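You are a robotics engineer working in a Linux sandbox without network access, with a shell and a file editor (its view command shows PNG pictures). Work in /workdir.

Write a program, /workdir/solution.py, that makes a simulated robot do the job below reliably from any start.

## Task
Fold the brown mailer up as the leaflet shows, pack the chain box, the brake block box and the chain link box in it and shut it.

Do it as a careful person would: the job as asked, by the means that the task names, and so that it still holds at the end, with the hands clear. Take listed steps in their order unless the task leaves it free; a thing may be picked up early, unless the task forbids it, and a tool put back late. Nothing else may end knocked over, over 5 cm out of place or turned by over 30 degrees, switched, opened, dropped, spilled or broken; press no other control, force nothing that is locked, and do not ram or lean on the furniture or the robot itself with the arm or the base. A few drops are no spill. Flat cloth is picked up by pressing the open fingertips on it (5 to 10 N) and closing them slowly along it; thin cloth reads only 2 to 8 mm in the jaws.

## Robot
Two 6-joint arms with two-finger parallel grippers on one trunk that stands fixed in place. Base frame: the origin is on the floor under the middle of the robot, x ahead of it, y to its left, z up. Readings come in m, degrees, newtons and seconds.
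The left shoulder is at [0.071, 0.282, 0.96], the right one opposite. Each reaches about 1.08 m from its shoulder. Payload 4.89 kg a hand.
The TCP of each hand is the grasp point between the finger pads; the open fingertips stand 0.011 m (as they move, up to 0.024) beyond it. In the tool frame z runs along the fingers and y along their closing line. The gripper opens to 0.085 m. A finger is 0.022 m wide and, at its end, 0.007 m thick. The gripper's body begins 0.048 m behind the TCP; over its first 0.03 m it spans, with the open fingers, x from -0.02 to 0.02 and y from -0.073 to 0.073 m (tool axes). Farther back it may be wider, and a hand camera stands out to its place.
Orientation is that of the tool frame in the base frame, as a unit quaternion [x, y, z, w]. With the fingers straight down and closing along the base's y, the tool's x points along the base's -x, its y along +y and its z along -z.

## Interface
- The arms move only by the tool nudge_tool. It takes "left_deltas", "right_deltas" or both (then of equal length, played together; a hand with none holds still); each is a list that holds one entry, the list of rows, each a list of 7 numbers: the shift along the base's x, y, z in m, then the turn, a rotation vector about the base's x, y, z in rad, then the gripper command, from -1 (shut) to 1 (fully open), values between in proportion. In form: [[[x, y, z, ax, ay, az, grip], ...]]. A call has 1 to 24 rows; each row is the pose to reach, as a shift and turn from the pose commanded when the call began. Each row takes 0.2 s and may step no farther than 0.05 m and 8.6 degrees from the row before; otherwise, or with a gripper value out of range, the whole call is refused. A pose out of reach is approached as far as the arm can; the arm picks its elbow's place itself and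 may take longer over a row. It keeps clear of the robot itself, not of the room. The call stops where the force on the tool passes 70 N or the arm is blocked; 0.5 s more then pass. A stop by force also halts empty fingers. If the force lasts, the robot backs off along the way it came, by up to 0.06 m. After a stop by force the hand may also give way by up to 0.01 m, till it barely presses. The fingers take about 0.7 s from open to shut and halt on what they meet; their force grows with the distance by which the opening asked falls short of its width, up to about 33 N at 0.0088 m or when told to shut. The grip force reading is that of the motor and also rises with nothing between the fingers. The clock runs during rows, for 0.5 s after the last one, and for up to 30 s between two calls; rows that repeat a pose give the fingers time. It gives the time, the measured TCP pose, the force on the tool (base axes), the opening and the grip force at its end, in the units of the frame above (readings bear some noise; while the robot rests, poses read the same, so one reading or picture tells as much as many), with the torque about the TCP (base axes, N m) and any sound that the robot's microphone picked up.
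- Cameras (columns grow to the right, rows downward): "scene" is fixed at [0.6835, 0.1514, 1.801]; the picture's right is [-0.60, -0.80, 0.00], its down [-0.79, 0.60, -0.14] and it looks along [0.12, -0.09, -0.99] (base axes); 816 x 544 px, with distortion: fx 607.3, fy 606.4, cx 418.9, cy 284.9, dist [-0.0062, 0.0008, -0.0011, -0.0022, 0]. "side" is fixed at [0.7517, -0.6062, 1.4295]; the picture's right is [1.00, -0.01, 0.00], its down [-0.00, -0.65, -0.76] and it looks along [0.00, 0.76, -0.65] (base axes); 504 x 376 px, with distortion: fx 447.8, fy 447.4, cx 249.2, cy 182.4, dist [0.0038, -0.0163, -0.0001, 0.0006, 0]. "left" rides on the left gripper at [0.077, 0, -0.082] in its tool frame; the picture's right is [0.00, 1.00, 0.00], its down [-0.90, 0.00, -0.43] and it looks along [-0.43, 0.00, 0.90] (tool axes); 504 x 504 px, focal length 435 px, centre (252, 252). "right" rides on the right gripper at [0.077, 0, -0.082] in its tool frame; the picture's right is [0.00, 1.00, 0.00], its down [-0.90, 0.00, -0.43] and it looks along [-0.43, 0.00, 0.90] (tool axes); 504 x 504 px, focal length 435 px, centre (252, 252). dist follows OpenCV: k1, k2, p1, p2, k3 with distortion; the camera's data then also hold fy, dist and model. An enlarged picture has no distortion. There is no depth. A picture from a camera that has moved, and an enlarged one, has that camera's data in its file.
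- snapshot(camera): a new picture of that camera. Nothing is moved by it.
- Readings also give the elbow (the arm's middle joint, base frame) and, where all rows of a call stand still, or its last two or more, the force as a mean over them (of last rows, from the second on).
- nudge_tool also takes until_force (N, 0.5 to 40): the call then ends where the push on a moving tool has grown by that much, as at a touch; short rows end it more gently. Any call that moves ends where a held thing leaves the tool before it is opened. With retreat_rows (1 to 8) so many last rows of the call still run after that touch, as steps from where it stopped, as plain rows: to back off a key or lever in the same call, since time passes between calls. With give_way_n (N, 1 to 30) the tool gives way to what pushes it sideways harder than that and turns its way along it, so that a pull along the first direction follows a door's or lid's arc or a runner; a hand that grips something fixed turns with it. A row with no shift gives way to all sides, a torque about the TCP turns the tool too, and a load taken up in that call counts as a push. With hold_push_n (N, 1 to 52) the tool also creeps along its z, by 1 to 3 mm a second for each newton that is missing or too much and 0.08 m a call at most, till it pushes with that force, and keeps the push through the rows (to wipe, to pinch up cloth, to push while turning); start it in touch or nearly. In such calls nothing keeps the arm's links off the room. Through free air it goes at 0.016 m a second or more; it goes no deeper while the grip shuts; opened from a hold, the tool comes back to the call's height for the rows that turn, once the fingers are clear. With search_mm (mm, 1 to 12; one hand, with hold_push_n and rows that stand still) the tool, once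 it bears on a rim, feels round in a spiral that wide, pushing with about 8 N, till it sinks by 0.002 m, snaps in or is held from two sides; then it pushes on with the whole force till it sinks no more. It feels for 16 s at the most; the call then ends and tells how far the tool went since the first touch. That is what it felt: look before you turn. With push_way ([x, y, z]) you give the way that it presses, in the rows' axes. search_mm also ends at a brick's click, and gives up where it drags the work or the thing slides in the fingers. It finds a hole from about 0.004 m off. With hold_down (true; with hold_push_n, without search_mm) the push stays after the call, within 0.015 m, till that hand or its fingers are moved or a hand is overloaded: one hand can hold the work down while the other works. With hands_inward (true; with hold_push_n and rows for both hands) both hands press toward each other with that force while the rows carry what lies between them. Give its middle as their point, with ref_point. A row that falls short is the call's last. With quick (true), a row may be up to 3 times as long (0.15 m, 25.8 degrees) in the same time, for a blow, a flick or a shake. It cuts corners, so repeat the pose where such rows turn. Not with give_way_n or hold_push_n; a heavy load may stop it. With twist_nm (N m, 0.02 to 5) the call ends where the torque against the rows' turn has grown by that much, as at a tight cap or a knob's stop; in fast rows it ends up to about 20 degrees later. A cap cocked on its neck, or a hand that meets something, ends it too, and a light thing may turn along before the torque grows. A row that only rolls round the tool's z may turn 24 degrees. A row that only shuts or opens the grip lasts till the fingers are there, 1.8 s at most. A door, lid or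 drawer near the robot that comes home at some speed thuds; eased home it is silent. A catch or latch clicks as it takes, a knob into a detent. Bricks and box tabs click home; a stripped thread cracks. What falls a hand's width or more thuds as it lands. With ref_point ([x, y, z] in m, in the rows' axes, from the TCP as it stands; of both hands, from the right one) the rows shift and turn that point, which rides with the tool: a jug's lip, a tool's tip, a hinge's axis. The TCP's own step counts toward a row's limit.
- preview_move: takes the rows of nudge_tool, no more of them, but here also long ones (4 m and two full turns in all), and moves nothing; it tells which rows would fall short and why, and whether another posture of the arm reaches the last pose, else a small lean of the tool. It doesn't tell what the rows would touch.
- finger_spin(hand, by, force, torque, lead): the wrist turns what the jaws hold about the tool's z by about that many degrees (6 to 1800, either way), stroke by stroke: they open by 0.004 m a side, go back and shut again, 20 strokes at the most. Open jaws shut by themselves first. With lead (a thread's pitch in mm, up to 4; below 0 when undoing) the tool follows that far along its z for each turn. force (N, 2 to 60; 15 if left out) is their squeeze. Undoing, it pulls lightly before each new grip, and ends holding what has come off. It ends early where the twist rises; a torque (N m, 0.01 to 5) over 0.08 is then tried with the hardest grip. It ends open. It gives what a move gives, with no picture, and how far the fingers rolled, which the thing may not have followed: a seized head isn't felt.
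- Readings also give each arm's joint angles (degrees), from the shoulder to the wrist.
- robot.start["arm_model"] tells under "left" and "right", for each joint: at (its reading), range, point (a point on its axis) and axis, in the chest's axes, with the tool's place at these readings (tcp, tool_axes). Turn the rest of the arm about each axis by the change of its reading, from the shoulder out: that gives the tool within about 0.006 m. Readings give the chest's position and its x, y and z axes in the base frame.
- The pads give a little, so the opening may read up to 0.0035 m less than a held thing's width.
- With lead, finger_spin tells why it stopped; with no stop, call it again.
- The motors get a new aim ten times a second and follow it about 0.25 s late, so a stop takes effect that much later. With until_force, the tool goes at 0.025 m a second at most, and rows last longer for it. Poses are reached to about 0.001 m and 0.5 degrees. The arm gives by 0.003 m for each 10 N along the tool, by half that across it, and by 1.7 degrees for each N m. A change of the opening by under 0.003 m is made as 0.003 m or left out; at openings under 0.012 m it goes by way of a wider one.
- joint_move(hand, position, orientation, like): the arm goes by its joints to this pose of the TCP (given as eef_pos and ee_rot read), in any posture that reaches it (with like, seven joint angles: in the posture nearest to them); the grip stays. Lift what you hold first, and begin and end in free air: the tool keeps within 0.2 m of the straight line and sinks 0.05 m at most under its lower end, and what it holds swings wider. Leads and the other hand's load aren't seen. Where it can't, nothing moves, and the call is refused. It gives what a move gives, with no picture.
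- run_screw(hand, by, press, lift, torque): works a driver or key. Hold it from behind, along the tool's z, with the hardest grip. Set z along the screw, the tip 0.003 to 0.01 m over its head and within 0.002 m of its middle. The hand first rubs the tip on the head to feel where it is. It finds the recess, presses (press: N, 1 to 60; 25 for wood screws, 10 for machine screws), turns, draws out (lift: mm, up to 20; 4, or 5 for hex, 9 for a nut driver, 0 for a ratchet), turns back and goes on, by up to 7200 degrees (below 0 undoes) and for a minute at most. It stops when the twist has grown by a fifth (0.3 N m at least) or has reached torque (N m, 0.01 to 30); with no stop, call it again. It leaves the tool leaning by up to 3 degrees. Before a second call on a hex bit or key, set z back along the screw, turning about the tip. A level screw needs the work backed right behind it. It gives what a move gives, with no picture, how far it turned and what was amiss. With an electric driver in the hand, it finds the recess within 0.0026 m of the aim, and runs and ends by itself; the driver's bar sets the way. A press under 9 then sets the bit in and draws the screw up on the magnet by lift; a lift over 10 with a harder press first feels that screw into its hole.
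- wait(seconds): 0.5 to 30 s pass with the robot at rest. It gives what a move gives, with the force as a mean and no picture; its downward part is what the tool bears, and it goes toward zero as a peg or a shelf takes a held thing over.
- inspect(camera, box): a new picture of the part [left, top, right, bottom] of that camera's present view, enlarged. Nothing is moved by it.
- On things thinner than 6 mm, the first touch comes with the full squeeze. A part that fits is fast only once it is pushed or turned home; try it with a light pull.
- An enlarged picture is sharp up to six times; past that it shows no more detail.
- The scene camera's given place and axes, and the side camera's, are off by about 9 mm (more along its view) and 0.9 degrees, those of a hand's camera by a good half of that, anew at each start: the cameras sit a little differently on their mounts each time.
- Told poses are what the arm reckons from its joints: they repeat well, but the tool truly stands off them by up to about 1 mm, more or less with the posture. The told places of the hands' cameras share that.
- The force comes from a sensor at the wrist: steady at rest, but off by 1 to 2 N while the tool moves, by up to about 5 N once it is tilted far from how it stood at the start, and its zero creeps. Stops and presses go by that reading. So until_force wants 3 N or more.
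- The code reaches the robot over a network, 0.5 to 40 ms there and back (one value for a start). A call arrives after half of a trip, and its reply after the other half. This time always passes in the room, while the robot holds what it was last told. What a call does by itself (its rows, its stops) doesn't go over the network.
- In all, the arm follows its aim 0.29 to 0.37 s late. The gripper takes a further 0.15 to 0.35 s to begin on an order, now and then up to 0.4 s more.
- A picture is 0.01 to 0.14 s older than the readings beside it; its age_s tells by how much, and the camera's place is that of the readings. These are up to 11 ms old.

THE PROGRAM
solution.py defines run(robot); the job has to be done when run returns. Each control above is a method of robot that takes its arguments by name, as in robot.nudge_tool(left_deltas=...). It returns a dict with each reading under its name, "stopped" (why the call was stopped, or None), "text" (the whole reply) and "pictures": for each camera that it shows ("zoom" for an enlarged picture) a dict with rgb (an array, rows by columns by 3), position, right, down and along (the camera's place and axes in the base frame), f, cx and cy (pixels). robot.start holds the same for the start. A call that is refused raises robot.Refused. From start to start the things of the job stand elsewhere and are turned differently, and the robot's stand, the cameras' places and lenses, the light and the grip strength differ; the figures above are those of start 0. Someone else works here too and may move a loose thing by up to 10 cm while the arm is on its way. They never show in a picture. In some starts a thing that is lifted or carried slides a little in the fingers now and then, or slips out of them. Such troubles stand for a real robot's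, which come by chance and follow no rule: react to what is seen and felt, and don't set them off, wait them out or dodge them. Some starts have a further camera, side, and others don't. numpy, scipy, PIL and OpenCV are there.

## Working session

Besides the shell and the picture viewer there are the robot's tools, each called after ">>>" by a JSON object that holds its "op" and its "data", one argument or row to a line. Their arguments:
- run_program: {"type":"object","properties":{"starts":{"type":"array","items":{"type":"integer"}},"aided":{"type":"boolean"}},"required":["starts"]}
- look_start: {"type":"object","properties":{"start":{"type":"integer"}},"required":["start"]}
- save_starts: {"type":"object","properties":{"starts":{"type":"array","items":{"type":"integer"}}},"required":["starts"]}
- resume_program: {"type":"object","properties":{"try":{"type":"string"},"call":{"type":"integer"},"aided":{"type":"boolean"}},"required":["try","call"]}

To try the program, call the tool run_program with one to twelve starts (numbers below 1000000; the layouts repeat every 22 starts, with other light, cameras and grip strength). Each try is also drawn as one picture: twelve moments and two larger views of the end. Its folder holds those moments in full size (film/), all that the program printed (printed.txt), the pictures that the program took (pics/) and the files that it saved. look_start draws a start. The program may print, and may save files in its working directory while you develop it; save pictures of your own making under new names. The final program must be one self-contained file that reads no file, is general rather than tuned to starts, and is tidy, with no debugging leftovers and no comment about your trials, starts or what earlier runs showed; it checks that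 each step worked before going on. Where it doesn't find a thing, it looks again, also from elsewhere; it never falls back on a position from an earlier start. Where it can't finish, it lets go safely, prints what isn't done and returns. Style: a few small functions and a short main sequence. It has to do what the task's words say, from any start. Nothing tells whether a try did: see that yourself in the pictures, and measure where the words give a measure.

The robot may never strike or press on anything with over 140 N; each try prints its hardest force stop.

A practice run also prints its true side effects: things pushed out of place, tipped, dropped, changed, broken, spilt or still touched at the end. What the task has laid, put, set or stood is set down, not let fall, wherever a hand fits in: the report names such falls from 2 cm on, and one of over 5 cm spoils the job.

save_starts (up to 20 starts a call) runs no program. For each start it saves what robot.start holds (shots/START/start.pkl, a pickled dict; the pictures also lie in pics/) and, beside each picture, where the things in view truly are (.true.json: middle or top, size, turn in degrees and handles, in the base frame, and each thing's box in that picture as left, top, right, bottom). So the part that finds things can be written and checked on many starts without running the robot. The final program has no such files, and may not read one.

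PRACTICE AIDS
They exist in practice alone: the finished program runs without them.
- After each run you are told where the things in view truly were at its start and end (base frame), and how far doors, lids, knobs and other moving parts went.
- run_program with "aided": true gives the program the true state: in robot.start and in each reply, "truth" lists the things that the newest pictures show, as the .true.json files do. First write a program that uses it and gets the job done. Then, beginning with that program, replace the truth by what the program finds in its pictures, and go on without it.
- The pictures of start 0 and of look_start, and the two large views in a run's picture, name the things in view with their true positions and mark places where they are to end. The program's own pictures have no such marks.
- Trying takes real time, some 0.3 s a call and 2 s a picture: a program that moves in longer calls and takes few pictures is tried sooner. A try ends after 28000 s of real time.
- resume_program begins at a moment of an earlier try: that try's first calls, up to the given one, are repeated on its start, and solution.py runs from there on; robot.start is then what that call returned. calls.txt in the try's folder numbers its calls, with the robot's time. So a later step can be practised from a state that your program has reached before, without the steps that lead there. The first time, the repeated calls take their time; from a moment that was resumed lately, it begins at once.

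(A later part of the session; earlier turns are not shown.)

```bash
cd /workdir && cat src/e_steps.py
```

```text
# ------------------------------------------------------- looking and holding

def park(rig, hands):
    """Take the hands out of the overhead camera's view of the table."""
    rig.move({hand: [at(unplace(rig.pose, vec(450, 50 + SIDE[hand] * 480, TABLE + 300)), rig.frame.inv() * DOWN, 0)]
              for hand in hands}, speed=220)


def survey(rig):
    """Find the blank, and calibrate the cameras on it."""
    park(rig, HANDS)
    fixed = sorted(set(rig.errors) - set(HANDS))
    for camera in (fixed * 3)[:3]:
        pose, score = find_blank(rig.snapshot(camera))
        if score < .45:
            continue
        views = [rig.close_up(camera, place(pose, EX * 80), 300) for camera in fixed]
        rig.pose = vec(*pose[:2], 0)
        for hand, stations in (('left', ((20, 130, 0, 0), (20, -130, 0, 0), (60, 0, 60, -14), (40, 0, -90, 5))),
                               ('right', ((40, 0, 70, 28), (20, -130, 0, 15)))):
            for x, y, yaw, ahead in stations:
                rig.go(hand, viewpoint(vec(x, y, 0), turn(EZ, yaw) * leaning(hand, 0, ahead), 380), at(), speed=220)
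                views.append(rig.snapshot(hand))
            park(rig, [hand])
        with contextlib.suppress(Failed):
            rig.pose = calibrate(views)
            return
    raise Failed('the flat mailer is not found')


def look(rig, hand, expected=()):
    """Update the mailer's pose and folds from a free hand's camera and the overhead one."""
    rig.folds.update(expected)
    loose = [name for name in rig.folds if name in expected or name in rig.loose]
    for bearing, span, unsure, least in ((40, 25, expected, .23), (25, 50, loose, .2), (50, 110, loose, .14)):
        rig.go(hand, lookout(hand, bearing), at())
        views = [rig.snapshot(hand), rig.close_up('scene', place(rig.pose, (20, 0, 40)), 205 + span)]
        pose, folds = fit_mailer(views, rig.pose, rig.folds, loose, unsure, span)
        if clarity(views, pose, folds) > least:
            rig.pose, rig.folds = pose, folds
            return
    raise Failed('the mailer cannot be made out')


def pin(rig, hand, x, y, rot, force=30):
    """Hold the floor down with the shut fingers."""
    rig.go(hand, at((x, y, 45), rot, 0), at((x, y, 13)))
    rig.press(hand, force, 7, hold_down=True)
    eased = rig.aimed(hand)[0] + rig.force(hand) * (.3, .3, 0)
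    rig.go(hand, *[at(eased)] * 3, hold_push_n=force, push_way=[0, 0, -1], hold_down=True)
    need(rig.force(hand)[2] > force / 2, 'the fingers do not bear on the floor of the mailer')


def pinches(rig, hand, layers):
    """Shut the fingers, and tell whether so many layers of card are between them."""
    rig.go(hand, *jaws(0, 4))
    return abs(rig.opening(hand) - layers * CARD - 1) < 2.6


def clamp(rig, hand):
    """Hold the box by the finished side wall on this hand's side."""
    s = SIDE[hand]
    rig.go(hand, at((-70, s * 130, 120), leaning(hand, 0, 35), 30), at((-60, s * 90, 100)), at((-25, s * 90, 50)))
    need(pinches(rig, hand, 3), f'the {hand} wall is not between the fingers')
    rig.press(hand, 12, hold_down=True)


def unclamp(rig, hand):
    tip = rig.tip(hand)
    rig.go(hand, at(tip), *jaws(24, 2), at(tip + (-35, 0, 55)), at(tip + (-45, SIDE[hand] * 50, 75)))


def slide_blank(rig, goal):
    """Hold the blank between fingertips in two opposite notches and slide it, first sideways to clear the cartons."""
    def notches(poses, play, height):
        def notch(hand, pose):
            tip = place(pose, (SIDE[hand] * (68.5 + play), SIDE[hand] * (148 + play), height[hand]))
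            return at(unplace(rig.pose, tip), rig.frame.inv() * outreach(hand, tip) * turn(EZ, pose[2]) * DOWN, 0)
        return {hand: [notch(hand, pose) for pose in poses] for hand in HANDS}

    for z in (70, 6):
        rig.move(notches([rig.pose], 12, dict.fromkeys(HANDS, z)))
    push = {'hold_push_n': 4, 'push_way': [0, 0, -1]}
    rig.move(dict.fromkeys(HANDS, jaws(0, 5)), **push)
    on_table = {hand: rig.aimed(hand)[0][2] for hand in HANDS}
    aside = vec(rig.pose[0], max(rig.pose[1], goal[1]), rig.pose[2])
    rig.move(notches([rig.pose, *np.linspace(aside, goal, 9)], 1, on_table), speed=50, spin=15, **push)
    rig.pose = goal.copy()
    rig.move({hand: [at((s * 76, s * 156, 6)), at((s * 76, s * 170, 80)), at((-40, s * 220, 150))]
              for hand, s in SIDE.items()})


def place_blank(rig):
    """Bring the blank square to the table's edge, its front wall overhanging, and clear of the cartons."""
    park(rig, HANDS)
    view = rig.snapshot('scene')
    goal = vec(find_table_edge(view, rig.pose[1]) + 76, 215, 0)
    for name in CARTONS:
        pose, score = find_carton(view, name, BOARD, *RIGHT_REACH, 3)
        if score > .6:
            x, y, _ = place(pose, rim(rectangle(-85, 85, -50, 50), 0, 10)[0]).T
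            goal[1] = max(goal[1], *y + np.interp(x - goal[0], (80, 160), (270, 175)))
    for _ in range(5):
        if (abs(goal - rig.pose) < (6, 10, 3)).all():
            return
        slide_blank(rig, goal)
        look(rig, 'left')
    raise Failed('the blank does not slide to the edge of the table')


# ------------------------------------------------------------------ folding

def fold(rig, hand, panel, rest, step, *details):
    """Repeat a folding step until the pictures show the panel resting near this angle."""
    for _ in range(3):
        step(rig, hand, *details)
        look(rig, hand, {panel: rest})
        if rig.folds[panel] * np.sign(rest) > abs(rest) - 8 - abs(rest) / 8:
            return
    raise Failed(f'the {panel} does not stay folded')


def raise_back_wall(rig, hand):
    """Tip the blank over the table's edge, get a finger under the tuck flap and swing it over."""
    def under_flap(angle):
        slip = np.interp(angle, (0, 45, 90, 130), (25, 22, 12, 0))
        return at((56.5 + 197 * cos(angle) + 13 * sin(min(angle, 90)), 59, 1.5 + 197 * sin(angle) - slip))

    place_blank(rig)
    scoop = turn(EZ, 13) * leaning('left', 62) * turn(EZ, -30)
    rig.move({'left': [at((100, 150, 120), DOWN, 0), at((250, 125, 50), scoop), at((250, 115, 26))],
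              'right': [at((-124, -60, 120), leaning('right', 25, 10), 0), at((-124, -30, 60)), at((-124, -30, 12))]})
    rig.go('right', at((-124, -30, -7)), speed=20)
    rig.go('left', at((250, 59, 26)), speed=80)
    rig.move({'left': [at((252, 59, 18))], 'right': [at((-124, -30, 15))]}, speed=20)
    slanted = aim((1, .35, -1.1), -EX)
    rig.go('right', at((-60, -10, 60), slanted))
    pin(rig, 'right', -31, 0, slanted)
    rig.go('left', *map(under_flap, (*range(20, 131, 10), 134)))
    rig.go('left', *map(under_flap, range(130, 45, -10)))
    rig.shift('left', EY * 160)
    rig.go('left', at((0, 230, 200)))
    rig.go('right', at((-31, 0, 30)), at((-20, -10, 50)), at((20, -20, 50), leaning('right', 35, 5)))


def raise_front_wall(rig, hand):
    def outside(angle, radius=55):
        rot = leaning(hand, 0, np.interp(angle, (40, 100), (35, 0)))
        face = vec(-56.5, 45, 1.5) + turn(EY, angle).apply((-radius, 0, -1.5))
        return at(face + rot.apply(EX * 11), rot, 0)

    rig.go(hand, at((-160, 45, 60)), outside(10, 82), outside(-9, 82), outside(-10, 70))
    rig.go(hand, *[outside(angle, np.interp(angle, (0, 40), (64, 55))) for angle in range(1, 142, 10)])
    rig.wait(10)
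    rig.go(hand, *map(outside, (120, 100, 80, 65)), outside(60, 95))


def fold_ear(rig, hand, end):
    """Sweep an ear in past square; end is -1 for the front one and 1 for the back one."""
    s = SIDE[hand]

    def sweep(x, y, swivel=0, z=18):
        return at((end * x, s * y, z), turn(EZ, s * end * swivel) * leaning(hand, 56), 0)

    rig.go(hand, sweep(40, 200, 0, 130), sweep(95, 185, 0, 40), sweep(95, 126))
    rig.go(hand, sweep(62, 126), sweep(42, 120), sweep(28, 106, 10), sweep(22, 88, 15), sweep(22, 70, 18),
           sweep(28, 55, 18), sweep(39.5 + 1.5 * end, 46, 18), speed=80)
    rig.wait(1.5)
    rig.go(hand, sweep(28, 55, 18), sweep(22, 70, 18), sweep(24, 120, 10), sweep(30, 185, 0, 40), sweep(0, 200, 0, 130))


def crease_inner_wall(rig, hand):
    """Lift the inner wall by friction on its edge, and push it over so that it stays upright."""
    s, first = SIDE[hand], max(0, rig.folds.get(f'{hand} inner wall', 0))
    inward, flap, y = -s * EY, vec(0, s * 71, -1.5), s * (189 + 69 * cos(first))
    rig.go(hand, at((0, y, 90), aim(-EZ, inward), 0), at((0, y, 5)))
    rig.go(hand, at((0, y, -4)), until_force=3, speed=10)
    rig.go(hand, at((0, y - s * 2, rig.tip(hand)[2] + .4)))
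    rig.go(hand, *[at()] * 7, hold_push_n=5, push_way=rig.frame.apply(inward).tolist())
    crease = rig.aimed(hand)[0] - turn(s * EX, first).apply(flap)

    def on_edge(angle):
        return at(crease + turn(s * EX, first + angle).apply(flap + inward * 2.5 * min(1, angle / 6)))

    def on_face(angle, radius=52):
        return at(vec(0, s * 185, 3) + turn(s * EX, angle).apply((0, s * radius, -1.5)))

    rig.go(hand, *map(on_edge, (1.5, 3, 5, 8, 12, 16, *np.arange(20, 77 - first, 5.6))))
    rig.go(hand, on_face(86, 62), on_face(95, 54), *map(on_face, np.linspace(105, 160, 6)), speed=60)
    rig.wait(8)
    rig.go(hand, on_face(130), on_face(100), on_face(70, 55), on_face(60, 100), on_face(70, 140))


def hold_back_wall(rig):
    """Pull the back wall upright by its left ear, and hold the box down by that ear."""
    def on_ear(angle, back=0, gap=0):
        tilt, rot = turn(EY, 90 - angle), leaning('left', 0, 16)
        return at(vec(56.5, 0, 1.5) + tilt.apply(vec(-24, 90, 9) - rot.apply(EZ * back)), tilt * rot, gap)

    angle = rig.folds['back wall']
    rig.go('left', at((20, 200, 130), DOWN), on_ear(angle, 85, 30), on_ear(angle, 30, 30), *jaws(12, 2),
           on_ear(angle, 0, 12))
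    need(pinches(rig, 'left', 1), 'the ear is not between the fingers')
    rig.go('left', *[on_ear(a, -1) for a in np.linspace(angle, 92, 5)])
    rig.press('left', 25, 7, hold_down=True)
    look(rig, 'right', {'back wall': 90})
    need(rig.folds['back wall'] > 80, 'the back wall is not upright')


def right_front_wall(rig):
    """Push the front wall upright."""
    rig.go('right', at((-110, -120, 110), leaning('right', 20), 0), at((-110, -65, 55)), at((-70, -65, 55)))
    rig.go('right', at((-110, -65, 55)))


def raise_outer_wall(rig, hand):
    """Pinch the upright inner wall and lift the outer wall by it."""
    s = SIDE[hand]

    def pinch(angle, gap=0, back=0):
        across = 10 - .6 * angle
        crease = vec(-15, s * (93.3 + 80 * cos(angle)), 1.5 + 80 * sin(angle))
        return at(crease + turn(EX, -s * across).apply(EZ * (45 + back)), leaning(hand, across, 13), gap)

    rig.go(hand, pinch(0, 40, 60), pinch(0, 40))
    need(pinches(rig, hand, 1), f'the {hand} inner wall is not between the fingers')
    rig.go(hand, *map(pinch, (5, 10, 20, 30, 40, 50)), speed=40)
    rig.wait(3)
    need(rig.opening(hand) > 1.5 and abs(rig.force(hand)[1]) < 15, f'the {hand} outer wall does not come up')
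    rig.go(hand, pinch(40), pinch(30))
    rig.go(hand, *jaws(30, 2), pinch(30, 30, 50))
    rig.folds.update({f'{hand} outer wall': 29, f'{hand} inner wall': 72})
    look(rig, hand)


def roll_side(rig, hand):
    """Push the outer wall upright with one finger, then squeeze the inner wall down over the ears."""
    s = SIDE[hand]

    def outer_finger(y, z, across, gap):
        rot = leaning(hand, across, 10)
        return at(vec(-8, s * y, z) - rot.apply(EY * s * gap / 2), rot, gap)

    rig.clicks = 0
    rig.go(hand, outer_finger(240, 120, 20, 58), outer_finger(225, 35, 55, 70), outer_finger(160, 28, 55, 70))
    rig.go(hand, outer_finger(140, 45, 55, 70), outer_finger(118, 57, 52, 66), outer_finger(96, 58, 45, 58), speed=100)
    rig.go(hand, outer_finger(96, 56, 30, 58), outer_finger(96, 53, 15, 56), outer_finger(96, 50, 0, 50))
    for gap in (35, 22, 14, 10, 6):
        rig.go(hand, outer_finger(min(95.5, 90 + gap / 2), 46, 0, gap), at(), speed=40)
    rot = leaning(hand, 0, 15)
    rig.go(hand, *jaws(15, 2), at((-5, s * 89, 46), rot), at((0, s * 88.5, 14)), speed=60)
    rig.go(hand, at((0, s * 90, 13), rot, 0), *jaws(0))


def prop_front_wall(rig):
    """Let the ear go and keep the front wall upright, so that its ear is out of the wall top's way."""
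    tip = rig.tip('left')
    rig.go('left', at(tip + EZ * 2), *jaws(14, 2), at(tip + (-20, 0, 82)), at((-90, 60, 90)),
           *[at((x, 60, 55)) for x in (-88, -78, -72, -68, -65)], speed=240)


def lock_side(rig, hand):
    """Press the wall's top down with the palm till its tabs click into the floor's slots."""
    for force in (38, 50):
        rig.press(hand, force)
    rig.press(hand, 45, 8, gap=20)
    for _ in range(3):
        if rig.clicks < 2:
            rig.press(hand, 52, 8, gap=0)
            rig.press(hand, 52, 8, gap=20)
    need(rig.clicks >= 2, f'the tabs of the {hand} wall do not click home')
    rig.go(hand, at(rig.tip(hand)), at(rig.tip(hand) * (1, 1, 0) + EZ * 46))
    rig.folds.update({name: 90 for name in PANELS if re.search('wall|ear', name) and OTHER[hand] not in name})
    rig.loose -= {'front wall', 'back wall'}


# ------------------------------------------------------------------ the lid

LID_CREASE = vec(57.5, 0, 74.6)
LID = 108.4


def upward(angle):
    """The direction that is tilted from straight up toward the front by this angle."""
    return vec(-sin(angle), 0, cos(angle))


def lean_lid_back(rig, hand):
    """Bend the lid back, so that its wings clear the side walls; the push is nearly in line with the holding hand."""
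    s = SIDE[hand]
    arc = [at(LID_CREASE + 145 * upward(angle) - (8, s * 30, 0)) for angle in (10, 0, -10, -20, -30, -38)]
    beside = at((0, s * 60, 240), aim((.55, -s * .65, -.55), -EX), 0)
    rig.go(hand, beside, *arc, speed=80)
    rig.wait(4)
    rig.go(hand, *arc[::-1], beside)


def crease_tuck_flap(rig, hand):
    """Pinch the flap from above and turn it in past square."""
    s, first = SIDE[hand], (rig.folds['lid'], rig.folds.get('tuck flap', 0))

    def pinch(lid, flap, depth=32, gap=0):
        along = upward(lid + flap)
        return at(LID_CREASE + LID * upward(lid) + depth * along + EY * s * 30, aim(-along, s * EY), gap)

    rig.go(hand, at((0, s * 110, 290)), pinch(*first, 100, 60), pinch(*first, gap=60))
    need(pinches(rig, hand, 1), 'the tuck flap is not between the fingers')
    rig.go(hand, *[pinch(*angles) for angles in np.linspace(first, (-38, 108), 11)])
    rig.wait(6)
    rig.go(hand, pinch(-30, 85), pinch(-22, 65))
    rig.go(hand, *jaws(40, 2), pinch(-22, 65, 100, 40))


def crease_wing(rig, hand):
    """Sweep one of the lid's wings in past square."""
    s, tilt = SIDE[hand], turn(EY, 4 - rig.folds['lid'])

    def sweep(out, y, swivel=0, up=40):
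        return at(LID_CREASE + tilt.apply((-out, s * y, up)), tilt * turn(EZ, s * swivel) * leaning(hand, 62), 0)

    rig.go(hand, sweep(40, 200, 0, 70), sweep(-35, 185), sweep(-35, 129))
    rig.go(hand, sweep(-10, 129), sweep(5, 126), sweep(19, 118), sweep(31, 103, 10), sweep(35, 82, 15),
           sweep(35, 63, 18), sweep(28, 48, 18), sweep(16, 39, 18), speed=80)
    rig.wait(1.5)
    rig.go(hand, sweep(28, 48, 18), sweep(35, 63, 18), sweep(33, 114, 10), sweep(40, 200, 0, 70))


def shut_lid(rig, hand):
    """Straddle the fold between lid and tuck flap, steer the flap in and press the lid home."""
    s = SIDE[hand]
    crease = LID_CREASE + EY * s * 15

    def straddle(lid, flap, slack=0, above=0):
        ahead = np.clip(lid + flap - 146, 0, 25)
        across, off_lid = upward(ahead - 90), upward(lid - 90)
        front = (LID * upward(lid) + 43 * upward(lid + flap)
                 + upward(lid + flap - 90) * (1.5 + above + 7 * max(0, cos(lid + flap))))
        gap = min(85, (1.5 - front @ off_lid) / (across @ off_lid) + slack)
        return at(crease + front + across * gap / 2, aim(-upward(ahead), s * EY), gap)

    def on_lid(lid, ahead):
        rear = 66 * upward(lid) + 1.5 * upward(lid - 90)
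        return at(crease + rear - upward(ahead - 90) * 42.5, aim(-upward(ahead), s * EY), 85)

    lid, flap = rig.folds['lid'], rig.folds['tuck flap']
    if lid < 60:
        need(lid < 20, 'the tuck flap has missed the box')
        rig.go(hand, at((20, s * 150, 270)), straddle(lid, flap, 50, 35), straddle(lid, flap, 50, 4))
        rig.go(hand, straddle(lid - 2, 72, 50), straddle(lid, 85, 50), straddle(-8, 100, 40), straddle(5, 112, 25),
               straddle(8, 112), speed=25)
        rig.go(hand, *[straddle(angle, 113) for angle in (20, 30, 40, 50, 57)], straddle(64, 110), speed=25)
    else:
        rig.go(hand, on_lid(64, 25))
    rig.go(hand, on_lid(64, 25), on_lid(72, 18), on_lid(80, 10), on_lid(86, 4), on_lid(92, 0), speed=15)
    rig.wait(3)
    rig.shift(hand, EZ * 60)
    rig.folds['tuck flap'] = 90
```

```bash
cd /workdir && cat src/f_pack.py src/g_main.py src/z_dev.py; cat mk.sh G dv.py ed.py
```

```text
# ------------------------------------------------------------------ packing

CARRY_HEIGHT = 110


def draw_box_near(rig):
    """Slide the box, by the wall that the right hand clamps, to where that hand can reach into it."""
    y = ARM_AXIS['right'][1] + np.sqrt(880 ** 2 - (rig.pose[0] - ARM_AXIS['right'][0]) ** 2)
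    way = EY * min(0, y - rig.pose[1])
    rig.go('right', at(rig.tip('right')))
    rig.shift('right', rig.frame.inv().apply(way), speed=60)
    rig.pose = rig.pose + way
    rig.press('right', 15, hold_down=True)
    look(rig, 'left')


def search_carton(rig, name, from_above):
    """Rough pose of a carton, by the overhead camera or by the right hand's camera from far up."""
    if from_above:
        park(rig, ['right'])
    else:
        middle = unplace(rig.pose, vec(*RIGHT_REACH[0], TABLE))
        rig.go('right', viewpoint(middle, rig.frame.inv() * leaning('right', 10, 10), 520), at())
    pose, score = find_carton(rig.snapshot('scene' if from_above else 'right'), name, BOARD, *RIGHT_REACH, 3)
    need(score > .6, f'the {name} is not in sight', Lost)
    return pose


def spot_carton(rig, name, levels):
    """Pose and level of a carton that lies under the right hand."""
    view, below = rig.snapshot('right'), place(rig.pose, rig.tip('right'))
    pose, score, level = max(((*find_carton(view, name, level, below, 60, 1.5), level) for level in levels),
                             key=lambda found: found[1])
    need(score > .75, f'the {name} is not under the hand', Lost)
    return pose, level


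def in_mailer(rig, name, pose):
    length, width, _ = CARTONS[name][0]
    edge, _ = rim(rectangle(-length / 2, length / 2, -width / 2, width / 2), 0, 5)
    return within(PANELS['floor'][3], unplace(rig.pose, place(pose, edge)), 5).all()


def over_carton(rig, pose, height, gap=None):
    """The waypoint at this height on the way down to a carton."""
    rot = rig.frame.inv() * outreach('right', pose) * turn(EZ, (pose[2] + 70) % 180 - 70) * DOWN
    fingers = rot.apply(EZ)
    return at(unplace(rig.pose, place(pose, EZ * 18)) + fingers * (height - 18) / fingers[2], rot, gap)


def draw_carton_near(rig, name, pose):
    """Hook a carton that lies broadside at the end of the arm's reach, and pull it nearer."""
    across = turn(EZ, pose[2]).apply(EY)
    across *= np.sign(across[:2] @ (pose[:2] - ARM_AXIS['right']))
    behind = across * (CARTONS[name][0][1] / 2 + 9)
    goal = pose - across * (np.linalg.norm(pose[:2] - ARM_AXIS['right']) - 910)
    start, end = pose + behind + 12 * across, goal + behind
    rig.go('right', over_carton(rig, start, BOARD + 34, 0), *jaws(0))
    rig.go('right', over_carton(rig, start, BOARD + 6), until_force=4, speed=22)
    rig.go('right', over_carton(rig, end, max(BOARD + 6, rig.tip('right')[2])), speed=40)
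    rig.go('right', over_carton(rig, end + 8 * across, BOARD + 34))
    return goal


def close_in(rig, name, pose):
    """Bring the open fingers just over a carton, looking on the way; gives its pose and level."""
    level = BOARD
    for height in (100, 34):
        rig.go('right', over_carton(rig, pose, level + height, CARTONS[name][0][1] + 20), at())
        pose, level = spot_carton(rig, name, (BOARD, BOARD + 18))
    rig.go('right', over_carton(rig, pose, level + 30))
    return pose, level


def pick_carton(rig, name, pose, clearance):
    """Feel for what the carton lies on, grip it this far above that and lift it; gives where it lay."""
    def slant():
        return abs(rig.rot['right'].apply(EY)[2])

    pose, level = close_in(rig, name, pose)
    if slant() > sin(9.5):
        pose, level = close_in(rig, name, draw_carton_near(rig, name, pose))
    rig.go('right', over_carton(rig, pose, level - 12), until_force=4, speed=18)
    tip, raised = rig.tip('right'), slant() * rig.gap['right'] / 2
    need(tip[2] - raised < level + 6, f'the fingers do not get round the {name}', Lost)
    rig.go('right', at(tip + EZ * max(1.5, clearance - raised)), *jaws(CARTONS[name][0][1] - 4, 4))
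    rig.loaded = True
    rig.go('right', over_carton(rig, pose, CARRY_HEIGHT), speed=100)
    return pose


def set_down(rig, spot):
    """Lower the carton till it is borne and let it go; False if something stops it well above the spot."""
    above = rig.aimed('right')[0]
    rig.go('right', spot, until_force=6, speed=22)
    if rig.tip('right')[2] < spot[0][2] + 28:
        rig.loaded = False
        rig.go('right', at(rig.tip('right')), *jaws(rig.opening('right') + 6, 4))
    rig.go('right', at(above), at(), speed=100)
    return not rig.loaded


def pack(rig, name, level, yaw, clearance):
    """Lay a carton in the mailer at this level, finding it anew whenever it was moved or has slipped."""
    for attempt in range(8):
        try:
            pose = search_carton(rig, name, attempt % 3 < 2)
            if not in_mailer(rig, name, pose):
                pose = pick_carton(rig, name, pose, clearance)
                rig.go('right', at((-12, -170, CARRY_HEIGHT), turn(EZ, yaw) * DOWN), at((-4, -10, CARRY_HEIGHT)))
                if not set_down(rig, at((0, -10, level))):
                    rig.go('right', at((-12, -170, CARRY_HEIGHT)), over_carton(rig, pose, CARRY_HEIGHT))
                    need(set_down(rig, over_carton(rig, pose, 0)), f'the {name} cannot be set down')
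                pose, _ = spot_carton(rig, name, [level])
            if in_mailer(rig, name, pose):
                return
        except Lost as trouble:
            print(f'Looking again: {trouble}.')
        finally:
            leave_mailer(rig)
    raise Failed(f'the {name} is not packed')


def leave_mailer(rig):
    """Raise the right hand and take it out from under the lid."""
    x, y, z = rig.aimed('right')[0]
    rig.go('right', at((x, y, max(z, CARRY_HEIGHT))), at((x - 20, min(y, -170), max(z, CARRY_HEIGHT))))


# -------------------------------------------------------------- the sequence

def raise_ends(rig):
    fold(rig, 'left', 'back wall', 55, raise_back_wall)
    pin(rig, 'right', 25, -20, leaning('right', 35, 5))
    fold(rig, 'left', 'front wall', 80, raise_front_wall)


def fold_ears(rig):
    """Each hand folds the ears on its side and creases its inner wall, while the other holds the floor down."""
    for hand in HANDS:
        fold(rig, hand, f'{hand} front ear', 90, fold_ear, -1)
        fold(rig, hand, f'{hand} back ear', 90, fold_ear, 1)
        fold(rig, hand, f'{hand} inner wall', 89, crease_inner_wall)
        rig.shift(OTHER[hand], EZ * 100)
        if hand == 'left':
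            rig.move({'left': [at((-30, 150, 130), leaning('left', 20), 0)], 'right': [at((0, -190, 120))]})
            rig.go('left', at((0, 10, 110)))
            pin(rig, 'left', 0, 8, leaning('left', 20))
        look(rig, 'right')


def lock_sides(rig):
    hold_back_wall(rig)
    fold(rig, 'right', 'lid', -16, lean_lid_back)
    right_front_wall(rig)
    raise_outer_wall(rig, 'right')
    roll_side(rig, 'right')
    rig.press('right', 30, hold_down=True)
    prop_front_wall(rig)
    lock_side(rig, 'right')
    need(pinches(rig, 'right', 3), 'the right wall is not between the fingers')
    rig.press('right', 15, hold_down=True)
    rig.go('left', at((-95, 60, 55)))
    look(rig, 'left')
    raise_outer_wall(rig, 'left')
    roll_side(rig, 'left')
    lock_side(rig, 'left')
    unclamp(rig, 'left')


def change_hands(rig, holder):
    clamp(rig, holder)
    unclamp(rig, OTHER[holder])
    look(rig, OTHER[holder])


def pack_cartons(rig):
    draw_box_near(rig)
    change_hands(rig, 'left')
    pack(rig, 'chain box', CARD, 90, 8)
    pack(rig, 'brake block box', CARD + 18, 0, 2)
    pack(rig, 'chain link box', CARD + 36, 0, 2)
    look(rig, 'right')


def shut_mailer(rig):
    fold(rig, 'right', 'right wing', 94, crease_wing)
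    change_hands(rig, 'right')
    fold(rig, 'left', 'tuck flap', 61, crease_tuck_flap)
    fold(rig, 'left', 'left wing', 94, crease_wing)
    unclamp(rig, 'right')
    look(rig, 'right')
    fold(rig, 'left', 'lid', 90, shut_lid)
    need(rig.folds['lid'] > 84, 'the lid does not stay shut')


def let_go(rig):
    """Set down what is carried, open the fingers and take both hands clear."""
    for hand in reversed(HANDS):
        with contextlib.suppress(Failed, rig.robot.Refused):
            rig.sync(hand)
            if rig.loaded:
                set_down(rig, at(rig.tip(hand) * (1, 1, 0)))
            tip, rot, _ = rig.aimed(hand)
            if tip[2] < 280:
                back = tip - rot.apply(EZ * 80)
                rig.go(hand, *jaws(min(85, rig.opening(hand) + 15)), at(back), at(back + EZ * 100), speed=80)
            park(rig, [hand])


STAGES = {'finding the mailer': survey,
          'raising its front and back walls': raise_ends,
          'folding its ears in': fold_ears,
          'locking its side walls': lock_sides,
          'packing the three boxes': pack_cartons,
          'shutting the lid': shut_mailer}


def run(robot):
    rig, left_to_do = Rig(robot), list(STAGES)
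    try:
        while left_to_do:
            STAGES[left_to_do[0]](rig)
            left_to_do.pop(0)
        print('The mailer is folded, packed and shut.')
    except (Failed, robot.Refused) as trouble:
        print(f"Stopped: {trouble}. Not done: {', '.join(left_to_do)}.")
    let_go(rig)


# ---- dev only
import sys, pickle, time as _time
np.set_printoptions(precision=1, suppress=True, linewidth=200)
def say(*a):
    with open('log.txt', 'a') as f: print(*a, file=f)
def short(n): return ''.join(w[0] for w in n.replace('brown mailer ','').replace('lid wing','wing').split())
class Spy:
    def __init__(s, robot):
        s.r=robot; s.start=robot.start; s.Refused=robot.Refused; s.n=0; s.state={}; s.rig=None; s.truth={}; s.note(robot.start)
    def note(s,r):
        for t in r.get('truth',[]): s.truth[t['name']]=dict(t,call=s.n)
    def true_pose(s):
        m=s.truth.get('brown mailer')
        return m and vec(m['centre'][0]*1000,m['centre'][1]*1000,(m['yaw']+270)%360-180)
    def true_folds(s): return {k[13:].replace('lid wing','wing'):t['now'] for k,t in s.truth.items() if 'now' in t}
    def __getattr__(s, name):
        def call(**kw):
            r=getattr(s.r,name)(**kw); s.n+=1; s.note(r); g=s.rig
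            f=sys._getframe(1)
            while 'self' in f.f_locals or f.f_code.co_name.startswith('<'): f=f.f_back
            o=f"{s.n} {f.f_code.co_name}:{f.f_lineno-f.f_code.co_firstlineno}"+('' if name=='nudge_tool' else ' '+name[:4]+' '+kw.get('camera',''))
            j=lambda v:','.join(str(round(x)) for x in v)
            if g and 'left_eef_pos' in r:
                old=g.reply; g.reply=r
                for h in HANDS:
                    if h+'_deltas' in kw or np.linalg.norm(g.force(h))>40:
                        o+=f" {h[0].upper()}({j(g.tip(h))})"+(f" F({j(g.force(h))})" if np.linalg.norm(g.force(h))>2.5 else '')+(f" o{g.opening(h):.1f}" if g.opening(h)>.5 else '')
                g.reply=old
            n={short(k):str(round(v)) for k,v in s.true_folds().items()}
            if g and s.truth.get('brown mailer'):
                p=s.true_pose(); n['M']=j(unplace(g.pose,vec(*p[:2],TABLE))[:2])+f",{p[2]-g.pose[2]:.0f}".replace('-0','0')+(f"t{s.truth['brown mailer']['tilt']}" if s.truth['brown mailer']['tilt'] else '')
            for k in CARTONS:
                t=s.truth.get(k)
                if g and t and t['call']==s.n and 'left_eef_pos' in r:
                    key=(tuple(t['centre']),t['tilt'])
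                    if s.state.setdefault(k,key)!=key: o+=f" {short(k)}=({j(unplace(g.pose,vec(*t['centre'])*1000))})"+(f"t{t['tilt']}" if t['tilt'] else ''); s.state[k]=key
            o+=''.join(f' {k}={v}' for k,v in sorted(n.items()) if s.state.get(k,'0')!=v); s.state.update(n)
            if name in ('nudge_tool','wait','joint_move'):
                extra=[l for l in r['text'].split('\n') if not l.startswith(('left_','right_','chest','time','stops so','truth')) and 'joints allow' not in l]
                if extra: o+=' >> '+' | '.join(extra)[:160]
            say(o)
            for c,p in r.get('pictures',{}).items(): p['call']=s.n
            return r
        return call
def dump(g,views,tag,**more):
    s=g.robot
    pickle.dump(dict(views=[(v.camera,{**v.data,'rgb':cv2.imencode('.png',v.data['rgb'])[1]},v.error.copy()) for v in views],pose=g.pose,folds=dict(g.folds),
        true_pose=s.true_pose(),true_folds=s.true_folds(),truth=s.truth,hands={h:g.aimed(h) for h in HANDS},**more),open(f'v_{s.n:03}_{tag}.pkl','wb'))
_Rig=Rig
class Rig(_Rig):
    def __init__(s,robot):
        spy=Spy(robot); super().__init__(spy); spy.rig=s
        global RIG; RIG=s
_clar=clarity
def clarity(views,pose,folds):
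    c=_clar(views,pose,folds); s=RIG.robot; tf=s.true_folds(); dump(RIG,views,'look',fit=(pose,folds))
    if tf: say(f"  fit {c:.2f}",*[f"{short(k)}{folds[k]-tf[k]:+.0f}" for k in folds if k in tf and abs(folds[k]-tf[k])>3.5],*([pose-s.true_pose()] if abs(pose-s.true_pose()).max()>2 else []))
    else: say(f"  fit {c:.2f}",pose,*[f"{short(k)}={folds[k]:.0f}" for k in folds if folds[k]!=RIG.folds[k]])
    return c
_fc=find_carton
def find_carton(view,name,level,*a):
    p,sc=_fc(view,name,level,*a); t=RIG.robot.truth.get(name); dump(RIG,[view],'carton',name=name); e=p.copy()
    if t: e-=vec(t['centre'][0]*1000,t['centre'][1]*1000,t['yaw']); e[2]=(e[2]+90)%180-90
    say(f"  {short(name)}@{level:.0f} {sc:.2f}",e); return p,sc
_cal=calibrate
def calibrate(views):
    dump(RIG,views,'cal'); return _cal(views)
#!/bin/sh
# mk.sh: final build; mk.sh dev: with logging; mk.sh exp: with logging and exp.py's run
cd /workdir; case "$1" in dev) cat src/[a-z]_*.py;; exp) cat src/[a-z]_*.py exp.py;; *) cat src/[a-y]_*.py;; esac > solution.py
#!/bin/sh
# G run first last: one log, compact
awk -v a=${2:-0} -v b=${3:-9999} '{if($1+0>0)n=$1+0} n>=a&&n<=b' /workdir/runs/$1/log.txt | grep -v ' insp [a-z]*$\| snap [a-z]*$\|^[0-9]* look:[0-9] [LR]([-0-9,]*)$' | sed 's/stopped in row \([0-9]*\) ([a-z]* hand): the force on the tool changed.*/touch\1/; s/; the commanded pose.*//' | cut -c1-200
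import glob,pickle,time,sys
exec(''.join(open(f).read() for f in sorted(glob.glob('/workdir/src/[a-y]_*.py'))))
np.set_printoptions(precision=1,suppress=True,linewidth=200)
def load(f):
    d=pickle.load(open(f,'rb')); E={}
    d['views']=[View(c,{**D,'rgb':cv2.imdecode(D['rgb'],1)},E.setdefault(c,e),d['hands'][c][2] if c in HANDS else None) for c,D,e in d['views']]; d['errors']=E
    return d
def show(v,pts=(),k=1,gamma=.7):
    im=cv2.resize((255*(v.rgb/255)**gamma).astype(np.uint8)[...,::-1],None,fx=k,fy=k,interpolation=cv2.INTER_CUBIC)
    for P,c in zip(pts,((255,0,0),(0,0,255),(0,255,0))):
        for p in (v.project(P)+.5)*k-.5:
            if abs(p).max()<5000: cv2.circle(im,tuple(np.rint(p*16).astype(int)),12,c,-1,cv2.LINE_AA,4)
    return im
def sheet(ims,n=3,names=()):
    H=max(i.shape[0] for i in ims);W=max(i.shape[1] for i in ims)
    ims=[np.pad(i,((0,H-i.shape[0]),(0,W-i.shape[1]),(0,0))) for i in ims]
    for i,t in zip(ims,names): cv2.putText(i,str(t),(4,16),0,.5,(0,255,255),1)
    while len(ims)%n: ims.append(ims[0]*0)
    cv2.imwrite('/workdir/tmp/m.jpg',np.vstack([np.hstack(ims[i:i+n]) for i in range(0,len(ims),n)]))
def spare(hand,tip,rot,gap=0):
    s=SIDE[hand]; z=rot.apply(EZ); W=tip-z*(242.2+finger_length(gap))-vec(60,s*420,960)
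    a=np.arctan2(W[1],W[0])+s*np.arcsin(127/np.hypot(*W[:2])); n=vec(-np.sin(a),np.cos(a),0)
    W4=W-100*unit(np.cross(z,n)); return 817-np.linalg.norm(W4-n*(W4@n))
def short(n): return ''.join(w[0] for w in n.split())
def overlay(v,pose,folds,k=1):
    return show(v,[place(pose,visible_edges(folded(folds),folds,unplace(pose,v.stand()[0]))[0])],k)
import glob
def sub(old,new,f=None):
    fs=[f] if f else [x for x in sorted(glob.glob('/workdir/src/*.py'))+['/workdir/exp.py'] if old in open(x).read()]
    assert len(fs)==1,(old,fs)
    s=open(fs[0]).read(); assert s.count(old)==1,(old,s.count(old)); open(fs[0],'w').write(s.replace(old,new))
def func(name,new):
    import re
    for f in sorted(glob.glob('/workdir/src/[a-y]*.py')):
        s=open(f).read(); m=re.search(rf'^def {name}\(.*?\n\n\n',s,re.S|re.M)
        if m: open(f,'w').write(s[:m.start()]+(new.strip('\n')+'\n\n\n' if new else '')+s[m.end():]); return
    raise KeyError(name)
```

```bash
cd /workdir && cat src/a_head.py src/b_model.py src/c_vision.py
```

```text
"""Fold the flat mailer, pack the three cartons in it and shut it.

Lengths are in mm and angles in degrees. The steps work in the mailer's frame:
its origin is on the table under the middle of the mailer's floor, X runs
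toward the lid, Y to the left and Z up.
"""
import contextlib
import itertools
import re

import cv2
import numpy as np
from scipy.optimize import least_squares
from scipy.spatial.transform import Rotation as Rot

TABLE = 740.0
HANDS = ('left', 'right')
SIDE = {'left': 1, 'right': -1}
OTHER = {'left': 'right', 'right': 'left'}
EX, EY, EZ = np.eye(3)


class Failed(Exception):
    """A step did not work."""


class Lost(Failed):
    """A carton is not in sight, or no longer in the fingers."""


def need(condition, complaint, trouble=Failed):
    if not condition:
        raise trouble(complaint)


# ---------------------------------------------------------------- geometry

def vec(*values):
    return np.array(values, float)


def unit(v):
    return np.asarray(v, float) / np.linalg.norm(v, axis=-1, keepdims=True)


def sin(angle):
    return np.sin(np.radians(angle))


def cos(angle):
    return np.cos(np.radians(angle))


def turn(axis, angle):
    return Rot.from_rotvec(unit(axis) * np.radians(angle))


def place(pose, points):
    """Base coordinates of points given in a frame (x, y, yaw) on the table."""
    x, y, yaw = pose
    return np.asarray(points) @ turn(EZ, yaw).as_matrix().T + (x, y, TABLE)


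def unplace(pose, points):
    x, y, yaw = pose
    return (points - vec(x, y, TABLE)) @ turn(EZ, yaw).as_matrix()


def rectangle(x0, x1, y0, y1):
    return np.array([(x0, y0), (x1, y0), (x1, y1), (x0, y1)], float)


def rim(outline, z, step):
    """Points round a convex outline at height z, and their outward normals."""
    points, normals = [], []
    for a, b in zip(outline, np.roll(outline, -1, 0)):
        normal = unit((b[1] - a[1], a[0] - b[0], 0))
        normal *= np.sign(normal[:2] @ (a - outline.mean(0)))
        count = round(np.linalg.norm(b - a) / step)
        points += [(*(a + (b - a) * (i + .5) / count), z) for i in range(count)]
        normals += [normal] * count
    return np.array(points), np.array(normals)


def within(outline, points, margin=0.0):
    """Which points lie in a convex outline that is grown by the margin."""
    normals = unit((np.roll(outline, -1, 0) - outline)[:, ::-1] * (1, -1))
    normals *= np.sign(normals[0] @ (outline[0] - outline.mean(0)))
    return (points[..., :2] @ normals.T < (outline * normals).sum(1) + margin).all(-1)


# -------------------------------------------------------- the mailer's shape

def die_cut():
    """The flat blank's panels as name: (parent, way outward, crease's place, outline)."""
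    half_tuck = [(238, 77), (282.5, 77), (291, 75.3), (298, 70.6), (302.8, 63.4), (304.5, 55)]
    ear = np.array([(57.5, 90), (126, 90), (124, 117), (110, 141), (62, 141), (58, 137)])
    wing = np.array([(131, 82), (134.5, 100), (142, 113), (156, 128), (178, 145), (209, 145), (231.5, 82)])
    inner = np.array([(-53.5, 173.1), (53.5, 173.1), (50.5, 242), (-50.5, 242)])
    panels = {
        'floor': (None, EX, 0, rectangle(-56.5, 56.5, -93.3, 93.3)),
        'front wall': ('floor', -EX, 56.5, rectangle(-127.5, -56.5, -90, 90)),
        'back wall': ('floor', EX, 56.5, rectangle(56.5, 129.6, -90, 90)),
        'lid': ('back wall', EX, 129.6, rectangle(129.6, 238, -82, 82)),
        'tuck flap': ('lid', EX, 238, np.array(half_tuck + [(x, -y) for x, y in half_tuck[::-1]]))}
    for side, s in SIDE.items():
        panels.update({
            f'{side} front ear': ('front wall', s * EY, 90, ear * (-1, s)),
            f'{side} back ear': ('back wall', s * EY, 90, ear * (1, s)),
            f'{side} wing': ('lid', s * EY, 82, wing * (1, s)),
            f'{side} outer wall': ('floor', s * EY, 93.3, rectangle(-57.5, 57.5, s * 93.3, s * 166.3)),
            f'{side} wall top': (f'{side} outer wall', s * EY, 166.3,
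                                 rectangle(-53.5, 53.5, s * 166.3, s * 173.1)),
            f'{side} inner wall': (f'{side} wall top', s * EY, 173.1, inner * (1, s))})
    return panels


CARD = 3.0
PANELS = die_cut()
SLOTS = [rectangle(x - 11.5, x + 11.5, y - 2.3, y + 2.3) for x in (-29.5, 29.5) for y in (-86, 86)]


def blank_rim(step):
    """Points and normals along the flat blank's outline."""
    points, normals = map(np.vstack, zip(*(rim(p[3], CARD, step) for p in PANELS.values())))
    free = ~np.any([within(p[3], points + 5 * normals) for p in PANELS.values()], 0)
    return points[free], normals[free]


def folded(folds):
    """Each panel's rotation and shift from where it lies in the flat blank."""
    moves = {None: (np.eye(3), np.zeros(3))}
    for name, (parent, way, crease, _) in PANELS.items():
        rotation, shift = moves[parent]
        fold = turn(np.cross(way, EZ), folds.get(name, 0)).as_matrix()
        pivot = way * crease + EZ * CARD / 2
        moves[name] = rotation @ fold, rotation @ (pivot - fold @ pivot) + shift
    return moves


def panel_edges(name):
    """Middles and directions of short pieces of a panel's edges, and the crease that each lies on."""
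    outlines = [PANELS[name][3]] + (SLOTS if name == 'floor' else [])
    middles, normals = map(np.vstack, zip(*(rim(o, z, 12) for o in outlines for z in (0, CARD))))
    creases = np.full(len(middles), -1)
    for i, (other, (parent, way, crease, outline)) in enumerate(PANELS.items()):
        if parent and name in (other, parent):
            creases[(abs(middles @ way - crease) < .1) & within(outline, middles, 1)] = i
    middles -= normals * ((creases >= 0) * middles[:, 2] / 2)[:, None]
    return middles, np.cross(EZ, normals), creases


EDGES = {name: panel_edges(name) for name in PANELS}


def visible_edges(moves, folds, eye):
    """The pieces of cut edges and of bent creases that no panel hides from the eye."""
    shown = np.array([abs(folds.get(name, 0)) > 25 for name in PANELS] + [True])
    pieces = [(middles[shown[creases]] @ moves[name][0].T + moves[name][1], ways[shown[creases]] @ moves[name][0].T)
              for name, (middles, ways, creases) in EDGES.items()]
    middles, ways = map(np.vstack, zip(*pieces))
    for name, (*_, outline) in PANELS.items():
        rotation, shift = moves[name]
        near, far = (middles - shift) @ rotation, (eye - shift) @ rotation
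        part = (CARD / 2 - near[:, 2]) / (far[2] - near[:, 2] + 1e-9)
        hidden = (part > 0) & (part < 1) & within(outline, near + part[:, None] * (far - near))
        middles, ways = middles[~hidden], ways[~hidden]
    return middles, ways


BOARD = 9.0
CARTONS = {'chain box': ((115, 52, 18), 'blue'),
           'brake block box': ((85, 48, 18), 'red'),
           'chain link box': ((66, 42, 17), 'green')}


# ------------------------------------------------------------------ vision

class View:
    """A picture with its camera; error is how that camera is off its given place."""

    def __init__(self, camera, data, error, gap=None):
        self.camera, self.data, self.error = camera, data, error
        self.rgb = np.asarray(data['rgb'], np.float32)
        self.shade = np.log(cv2.GaussianBlur(self.rgb.mean(2), (0, 0), .8) + 12)
        if gap is not None:
            rows, columns = np.indices(self.shade.shape)
            fingers = rows > np.where(abs(abs(columns - data['cx']) - 1.8 * gap) < 65, 265, 355)
            self.shade[fingers] = np.nan
        self.slope = np.dstack(np.gradient(self.shade)[::-1])

    def stand(self):
        axes = np.array([self.data[k] for k in ('right', 'down', 'along')], float).T
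        position = 1000 * np.asarray(self.data['position']) + axes @ self.error[:3]
        return position, axes @ Rot.from_rotvec(np.radians(self.error[3:])).as_matrix()

    def project(self, points):
        position, axes = self.stand()
        local = (points - position) @ axes
        x, y = np.moveaxis(local[..., :2] / np.maximum(local[..., 2:], 1), -1, 0)
        if self.data.get('dist') is not None:
            k1, k2, p1, p2, k3 = self.data['dist']
            r = x * x + y * y
            grow = 1 + r * (k1 + r * (k2 + r * k3))
            x, y = (x * grow + 2 * p1 * x * y + p2 * (r + 2 * x * x),
                    y * grow + 2 * p2 * x * y + p1 * (r + 2 * y * y))
        return np.stack([self.data['cx'] + self.data['f'] * x,
                         self.data['cy'] + self.data.get('fy', self.data['f']) * y], -1) - .5

    def sample(self, image, points):
        """The image's values at a grid of base points; NaN outside the picture."""
        pixels = self.project(points).astype(np.float32)
        return cv2.remap(image, pixels, None, cv2.INTER_LINEAR, borderValue=(np.nan,) * 3)


def table_grid(x0, x1, y0, y1, step, height):
    """Level grid of base points; x grows along its columns and y along its rows."""
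    x, y = np.meshgrid(np.arange(x0, x1, step), np.arange(y0, y1, step))
    return np.dstack([x, y, np.full(x.shape, TABLE + height)])


def slopes(image, faint):
    """Gradient of an image, its length levelled off toward 1 above faint."""
    slope = np.nan_to_num(np.dstack(np.gradient(image)[::-1]))
    return (slope / np.sqrt((slope ** 2).sum(2, keepdims=True) + faint ** 2)).astype(np.float32)


def best_fit(grid, field, stencil, yaws):
    """Slide and turn a stencil, which gives points and their weights for a yaw, over a field on the grid."""
    step, found = grid[0, 1, 0] - grid[0, 0, 0], []
    for yaw in yaws:
        points, weights = stencil(yaw)
        cells = np.rint(turn(EZ, yaw).apply(points)[:, :2] / step).astype(int)
        left, top = cells.min(0)
        image = np.zeros((*(np.ptp(cells, axis=0)[::-1] + 1), field.shape[2]), np.float32)
        np.add.at(image, (cells[:, 1] - top, cells[:, 0] - left), weights)
        _, score, _, (column, row) = cv2.minMaxLoc(cv2.matchTemplate(field, image, cv2.TM_CCORR))
        found.append((score, (*grid[row - top, column - left, :2], yaw)))
    score, pose = max(found)
    return np.array(pose), score


def find_blank(view):
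    """Pose of the pale flat blank anywhere on the table, and how well it matches."""
    grid = table_grid(200, 1350, -600, 900, 4, CARD)
    shade = view.sample(cv2.GaussianBlur(view.shade, (0, 0), 1), grid)
    points, normals = blank_rim(4)
    return best_fit(grid, slopes(cv2.GaussianBlur(shade, (0, 0), 1), .03),
                    lambda yaw: (points, -turn(EZ, yaw).apply(normals)[:, :2] / len(points)), range(-180, 180, 2))


def find_carton(view, name, level, middle, radius, step):
    """Pose of a carton that lies at this level near the middle, and how well its colour and outline match."""
    (length, width, height), colour = CARTONS[name]
    x, y, reach = *middle[:2], radius + length / 2 + 45
    grid = table_grid(x - reach, x + reach, y - reach, y + reach, step, level + height)
    red, green, blue = np.moveaxis(np.log(view.sample(cv2.GaussianBlur(view.rgb, (0, 0), .8), grid) + 12), 2, 0)
    tint = {'red': np.minimum(red + blue - 2 * green, red - blue),
            'green': np.minimum(green - red + .1, green - blue),
            'blue': np.minimum(blue - red, 2 * (blue - green))}[colour]
    across, along = np.moveaxis(slopes(cv2.GaussianBlur(red - blue, (0, 0), .8), .04 * step), 2, 0)
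    field = np.dstack([across ** 2, along ** 2, 2 * across * along, np.nan_to_num(np.clip(tint / .15 - .4, 0, 1))])
    outline = rectangle(-length / 2, length / 2, -width / 2, width / 2)
    edge, normals = rim(outline, 0, step)
    area = table_grid(-90, 90, -60, 60, step, 0).reshape(-1, 3)
    area = area[within(outline, area, 24)]
    face, ring = within(outline, area), ~within(outline, area, 10)
    weights = np.zeros((len(edge) + len(area), 4))
    weights[len(edge):, 3] = face / face.sum() - 2 * ring / ring.sum()

    def stencil(yaw):
        a, b, _ = turn(EZ, yaw).apply(normals).T
        weights[:len(edge), :3] = np.column_stack([a * a, b * b, a * b]) / len(edge)
        return np.vstack([edge, area]), weights

    return best_fit(grid, field, stencil, np.arange(0, 180, step + 1))


def trace(view, points, normals, span):
    """Pixels where the picture darkens most along the normals, and which of them are clear."""
    offsets = np.linspace(-span, span, 81)
    shade = view.sample(view.shade, points[:, None] + offsets[:, None] * normals[:, None])
    size = np.linalg.norm(view.project(points + normals) - view.project(points), axis=1) * span / 40
    drop = -cv2.GaussianBlur(np.gradient(shade, axis=1), (41, 1), .6 / np.median(size)) / size[:, None]
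    peak = np.nan_to_num(drop).argmax(1)
    clear = (drop.max(1) > .03) & (peak % 80 > 0)
    return view.project(points + offsets[peak, None] * normals), clear


def calibrate(views):
    """Fit the cameras' errors and the flat blank's pose together to its outline; gives the pose."""
    points, normals = blank_rim(4)
    points = points + 1.2 * normals  # blur makes a pale thing look larger
    found = [(view, *find_blank(view)) for view in views]
    pose = np.median([own for _, own, _ in found], 0)
    poses = {view: own for view, own, _ in found if (abs(own - pose) < (70, 70, 8)).all()}
    need({view.camera for view in poses} >= {'scene', *HANDS} and len(poses) >= len(views) - 2,
         'the cameras do not agree on where the blank lies')
    errors = {view.camera: view.error for view in poses}

    def misfit(values):
        terms = []
        for (camera, error), value in zip(errors.items(), values[3:].reshape(-1, 6)):
            error[:] = value
            terms.append(value / (4, 4, 8, .4, .4, .4) * (2 if camera in HANDS else 1))
        for view, pixels, across, clear in traces:
            terms.append(((view.project(place(values[:3], points[clear])) - pixels) * across).sum(1))
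        return np.concatenate(terms)

    for span, scale in ((9, 4), (5, 1), (3, .5)):
        traces = []
        for view, own in poses.items():
            edge, outward = place(own, points), turn(EZ, own[2]).apply(normals)
            pixels, clear = trace(view, edge, outward, span)
            along = unit(view.project(edge + np.cross(EZ, outward)) - view.project(edge))
            traces.append((view, pixels[clear], along[clear, ::-1] * (1, -1), clear))
        values = np.concatenate([pose, *errors.values()])
        for loss in ('soft_l1', 'cauchy'):
            values = least_squares(misfit, values, loss=loss, f_scale=scale, x_scale='jac').x
        misfit(values)
        pose = values[:3]
        poses = dict.fromkeys(poses, pose)
    return pose


def contrast(view, middles, ways):
    """How plainly each piece of edge shows in the picture: above 0 if it does, below 0 if not."""
    pixels = view.project(middles)
    step = view.project(middles + 2.5 * ways) - pixels
    slope = sum(cv2.remap(view.slope, (pixels + k * step).astype(np.float32), None, cv2.INTER_LINEAR,
                          borderValue=(np.nan,) * 2) for k in range(-2, 3)) / 5
    across = abs((slope * unit(step + 1e-9)[..., ::-1] * (1, -1)).sum(-1))
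    return np.nan_to_num(across / np.hypot(np.linalg.norm(slope, axis=-1), .04)) ** 2 - .2 * np.isfinite(across)


def match(views, pose, folds, offsets=np.zeros((1, 3))):
    """How much of the folded mailer's edges the views show, for each offset from the pose."""
    moves, total = folded(folds), 0
    for view in views:
        middles, ways = visible_edges(moves, folds, unplace(pose, view.stand()[0]))
        middles = place(pose, middles) + offsets[:, None]
        total += contrast(view, middles, turn(EZ, pose[2]).apply(ways)).sum(1) * (1 if view.camera in HANDS else .6)
    return total


def fit_pose(views, pose, folds, span, step, turns):
    offsets = table_grid(-span, span + .1, -span, span + .1, step, -TABLE).reshape(-1, 3)
    scores = np.array([match(views, pose + EZ * yaw, folds, offsets) for yaw in turns])
    i, j = np.unravel_index(scores.argmax(), scores.shape)
    return pose + offsets[j] + EZ * turns[i]


def fit_fold(views, pose, folds, name, angles):
    """The best of the angles for one crease; without evidence it stays near the expected one."""
    expected = folds.get(name, 0)
    return max(angles, key=lambda a: match(views, pose, {**folds, name: a})[0] - min(1.5, abs(a - expected) / 8))


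def fit_mailer(views, pose, folds, loose, unsure, span):
    """Fit the mailer's pose and its loose folds; the unsure ones are searched over their whole range."""
    folds = dict(folds)
    pose = fit_pose(views, pose, folds, span, 2.5, np.linspace(-.25, .25, span // 5 * 2 + 1) * span)
    for name in unsure:
        folds[name] = fit_fold(views, pose, folds, name, np.arange(-36, 110, 1.5))
    for step in (1.2, .5):
        for name in loose:
            folds[name] = fit_fold(views, pose, folds, name, folds[name] + step * np.arange(-5, 6))
        pose = fit_pose(views, pose, folds, 4 * step, step, step * np.arange(-1.5, 2, .5))
    return pose, folds


def clarity(views, pose, folds):
    """How plainly the edges show where they should be; those along X or those along Y, whichever show less."""
    shown, lengthwise = [], []
    for view in views:
        middles, ways = visible_edges(folded(folds), folds, unplace(pose, view.stand()[0]))
        values = contrast(view, place(pose, middles)[None], turn(EZ, pose[2]).apply(ways))[0]
        shown.extend(values[values != 0])
        lengthwise.extend(abs(ways[values != 0, 1]) < .7)
    return min(np.mean(shown, where=np.equal(lengthwise, kind)) for kind in (True, False))


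def find_table_edge(view, y):
    """The x of the table's front edge near y, where the grey floor gives way to wood."""
    grid = table_grid(450, 800, y - 400, y + 250, 1, 0)[::10]
    warmth = view.sample(view.rgb[..., 0] - view.rgb[..., 2], grid)
    rise = np.nan_to_num(np.gradient(cv2.GaussianBlur(warmth, (15, 1), 2), axis=1))
    return grid[0, np.median(rise, 0).argmax(), 0]
```

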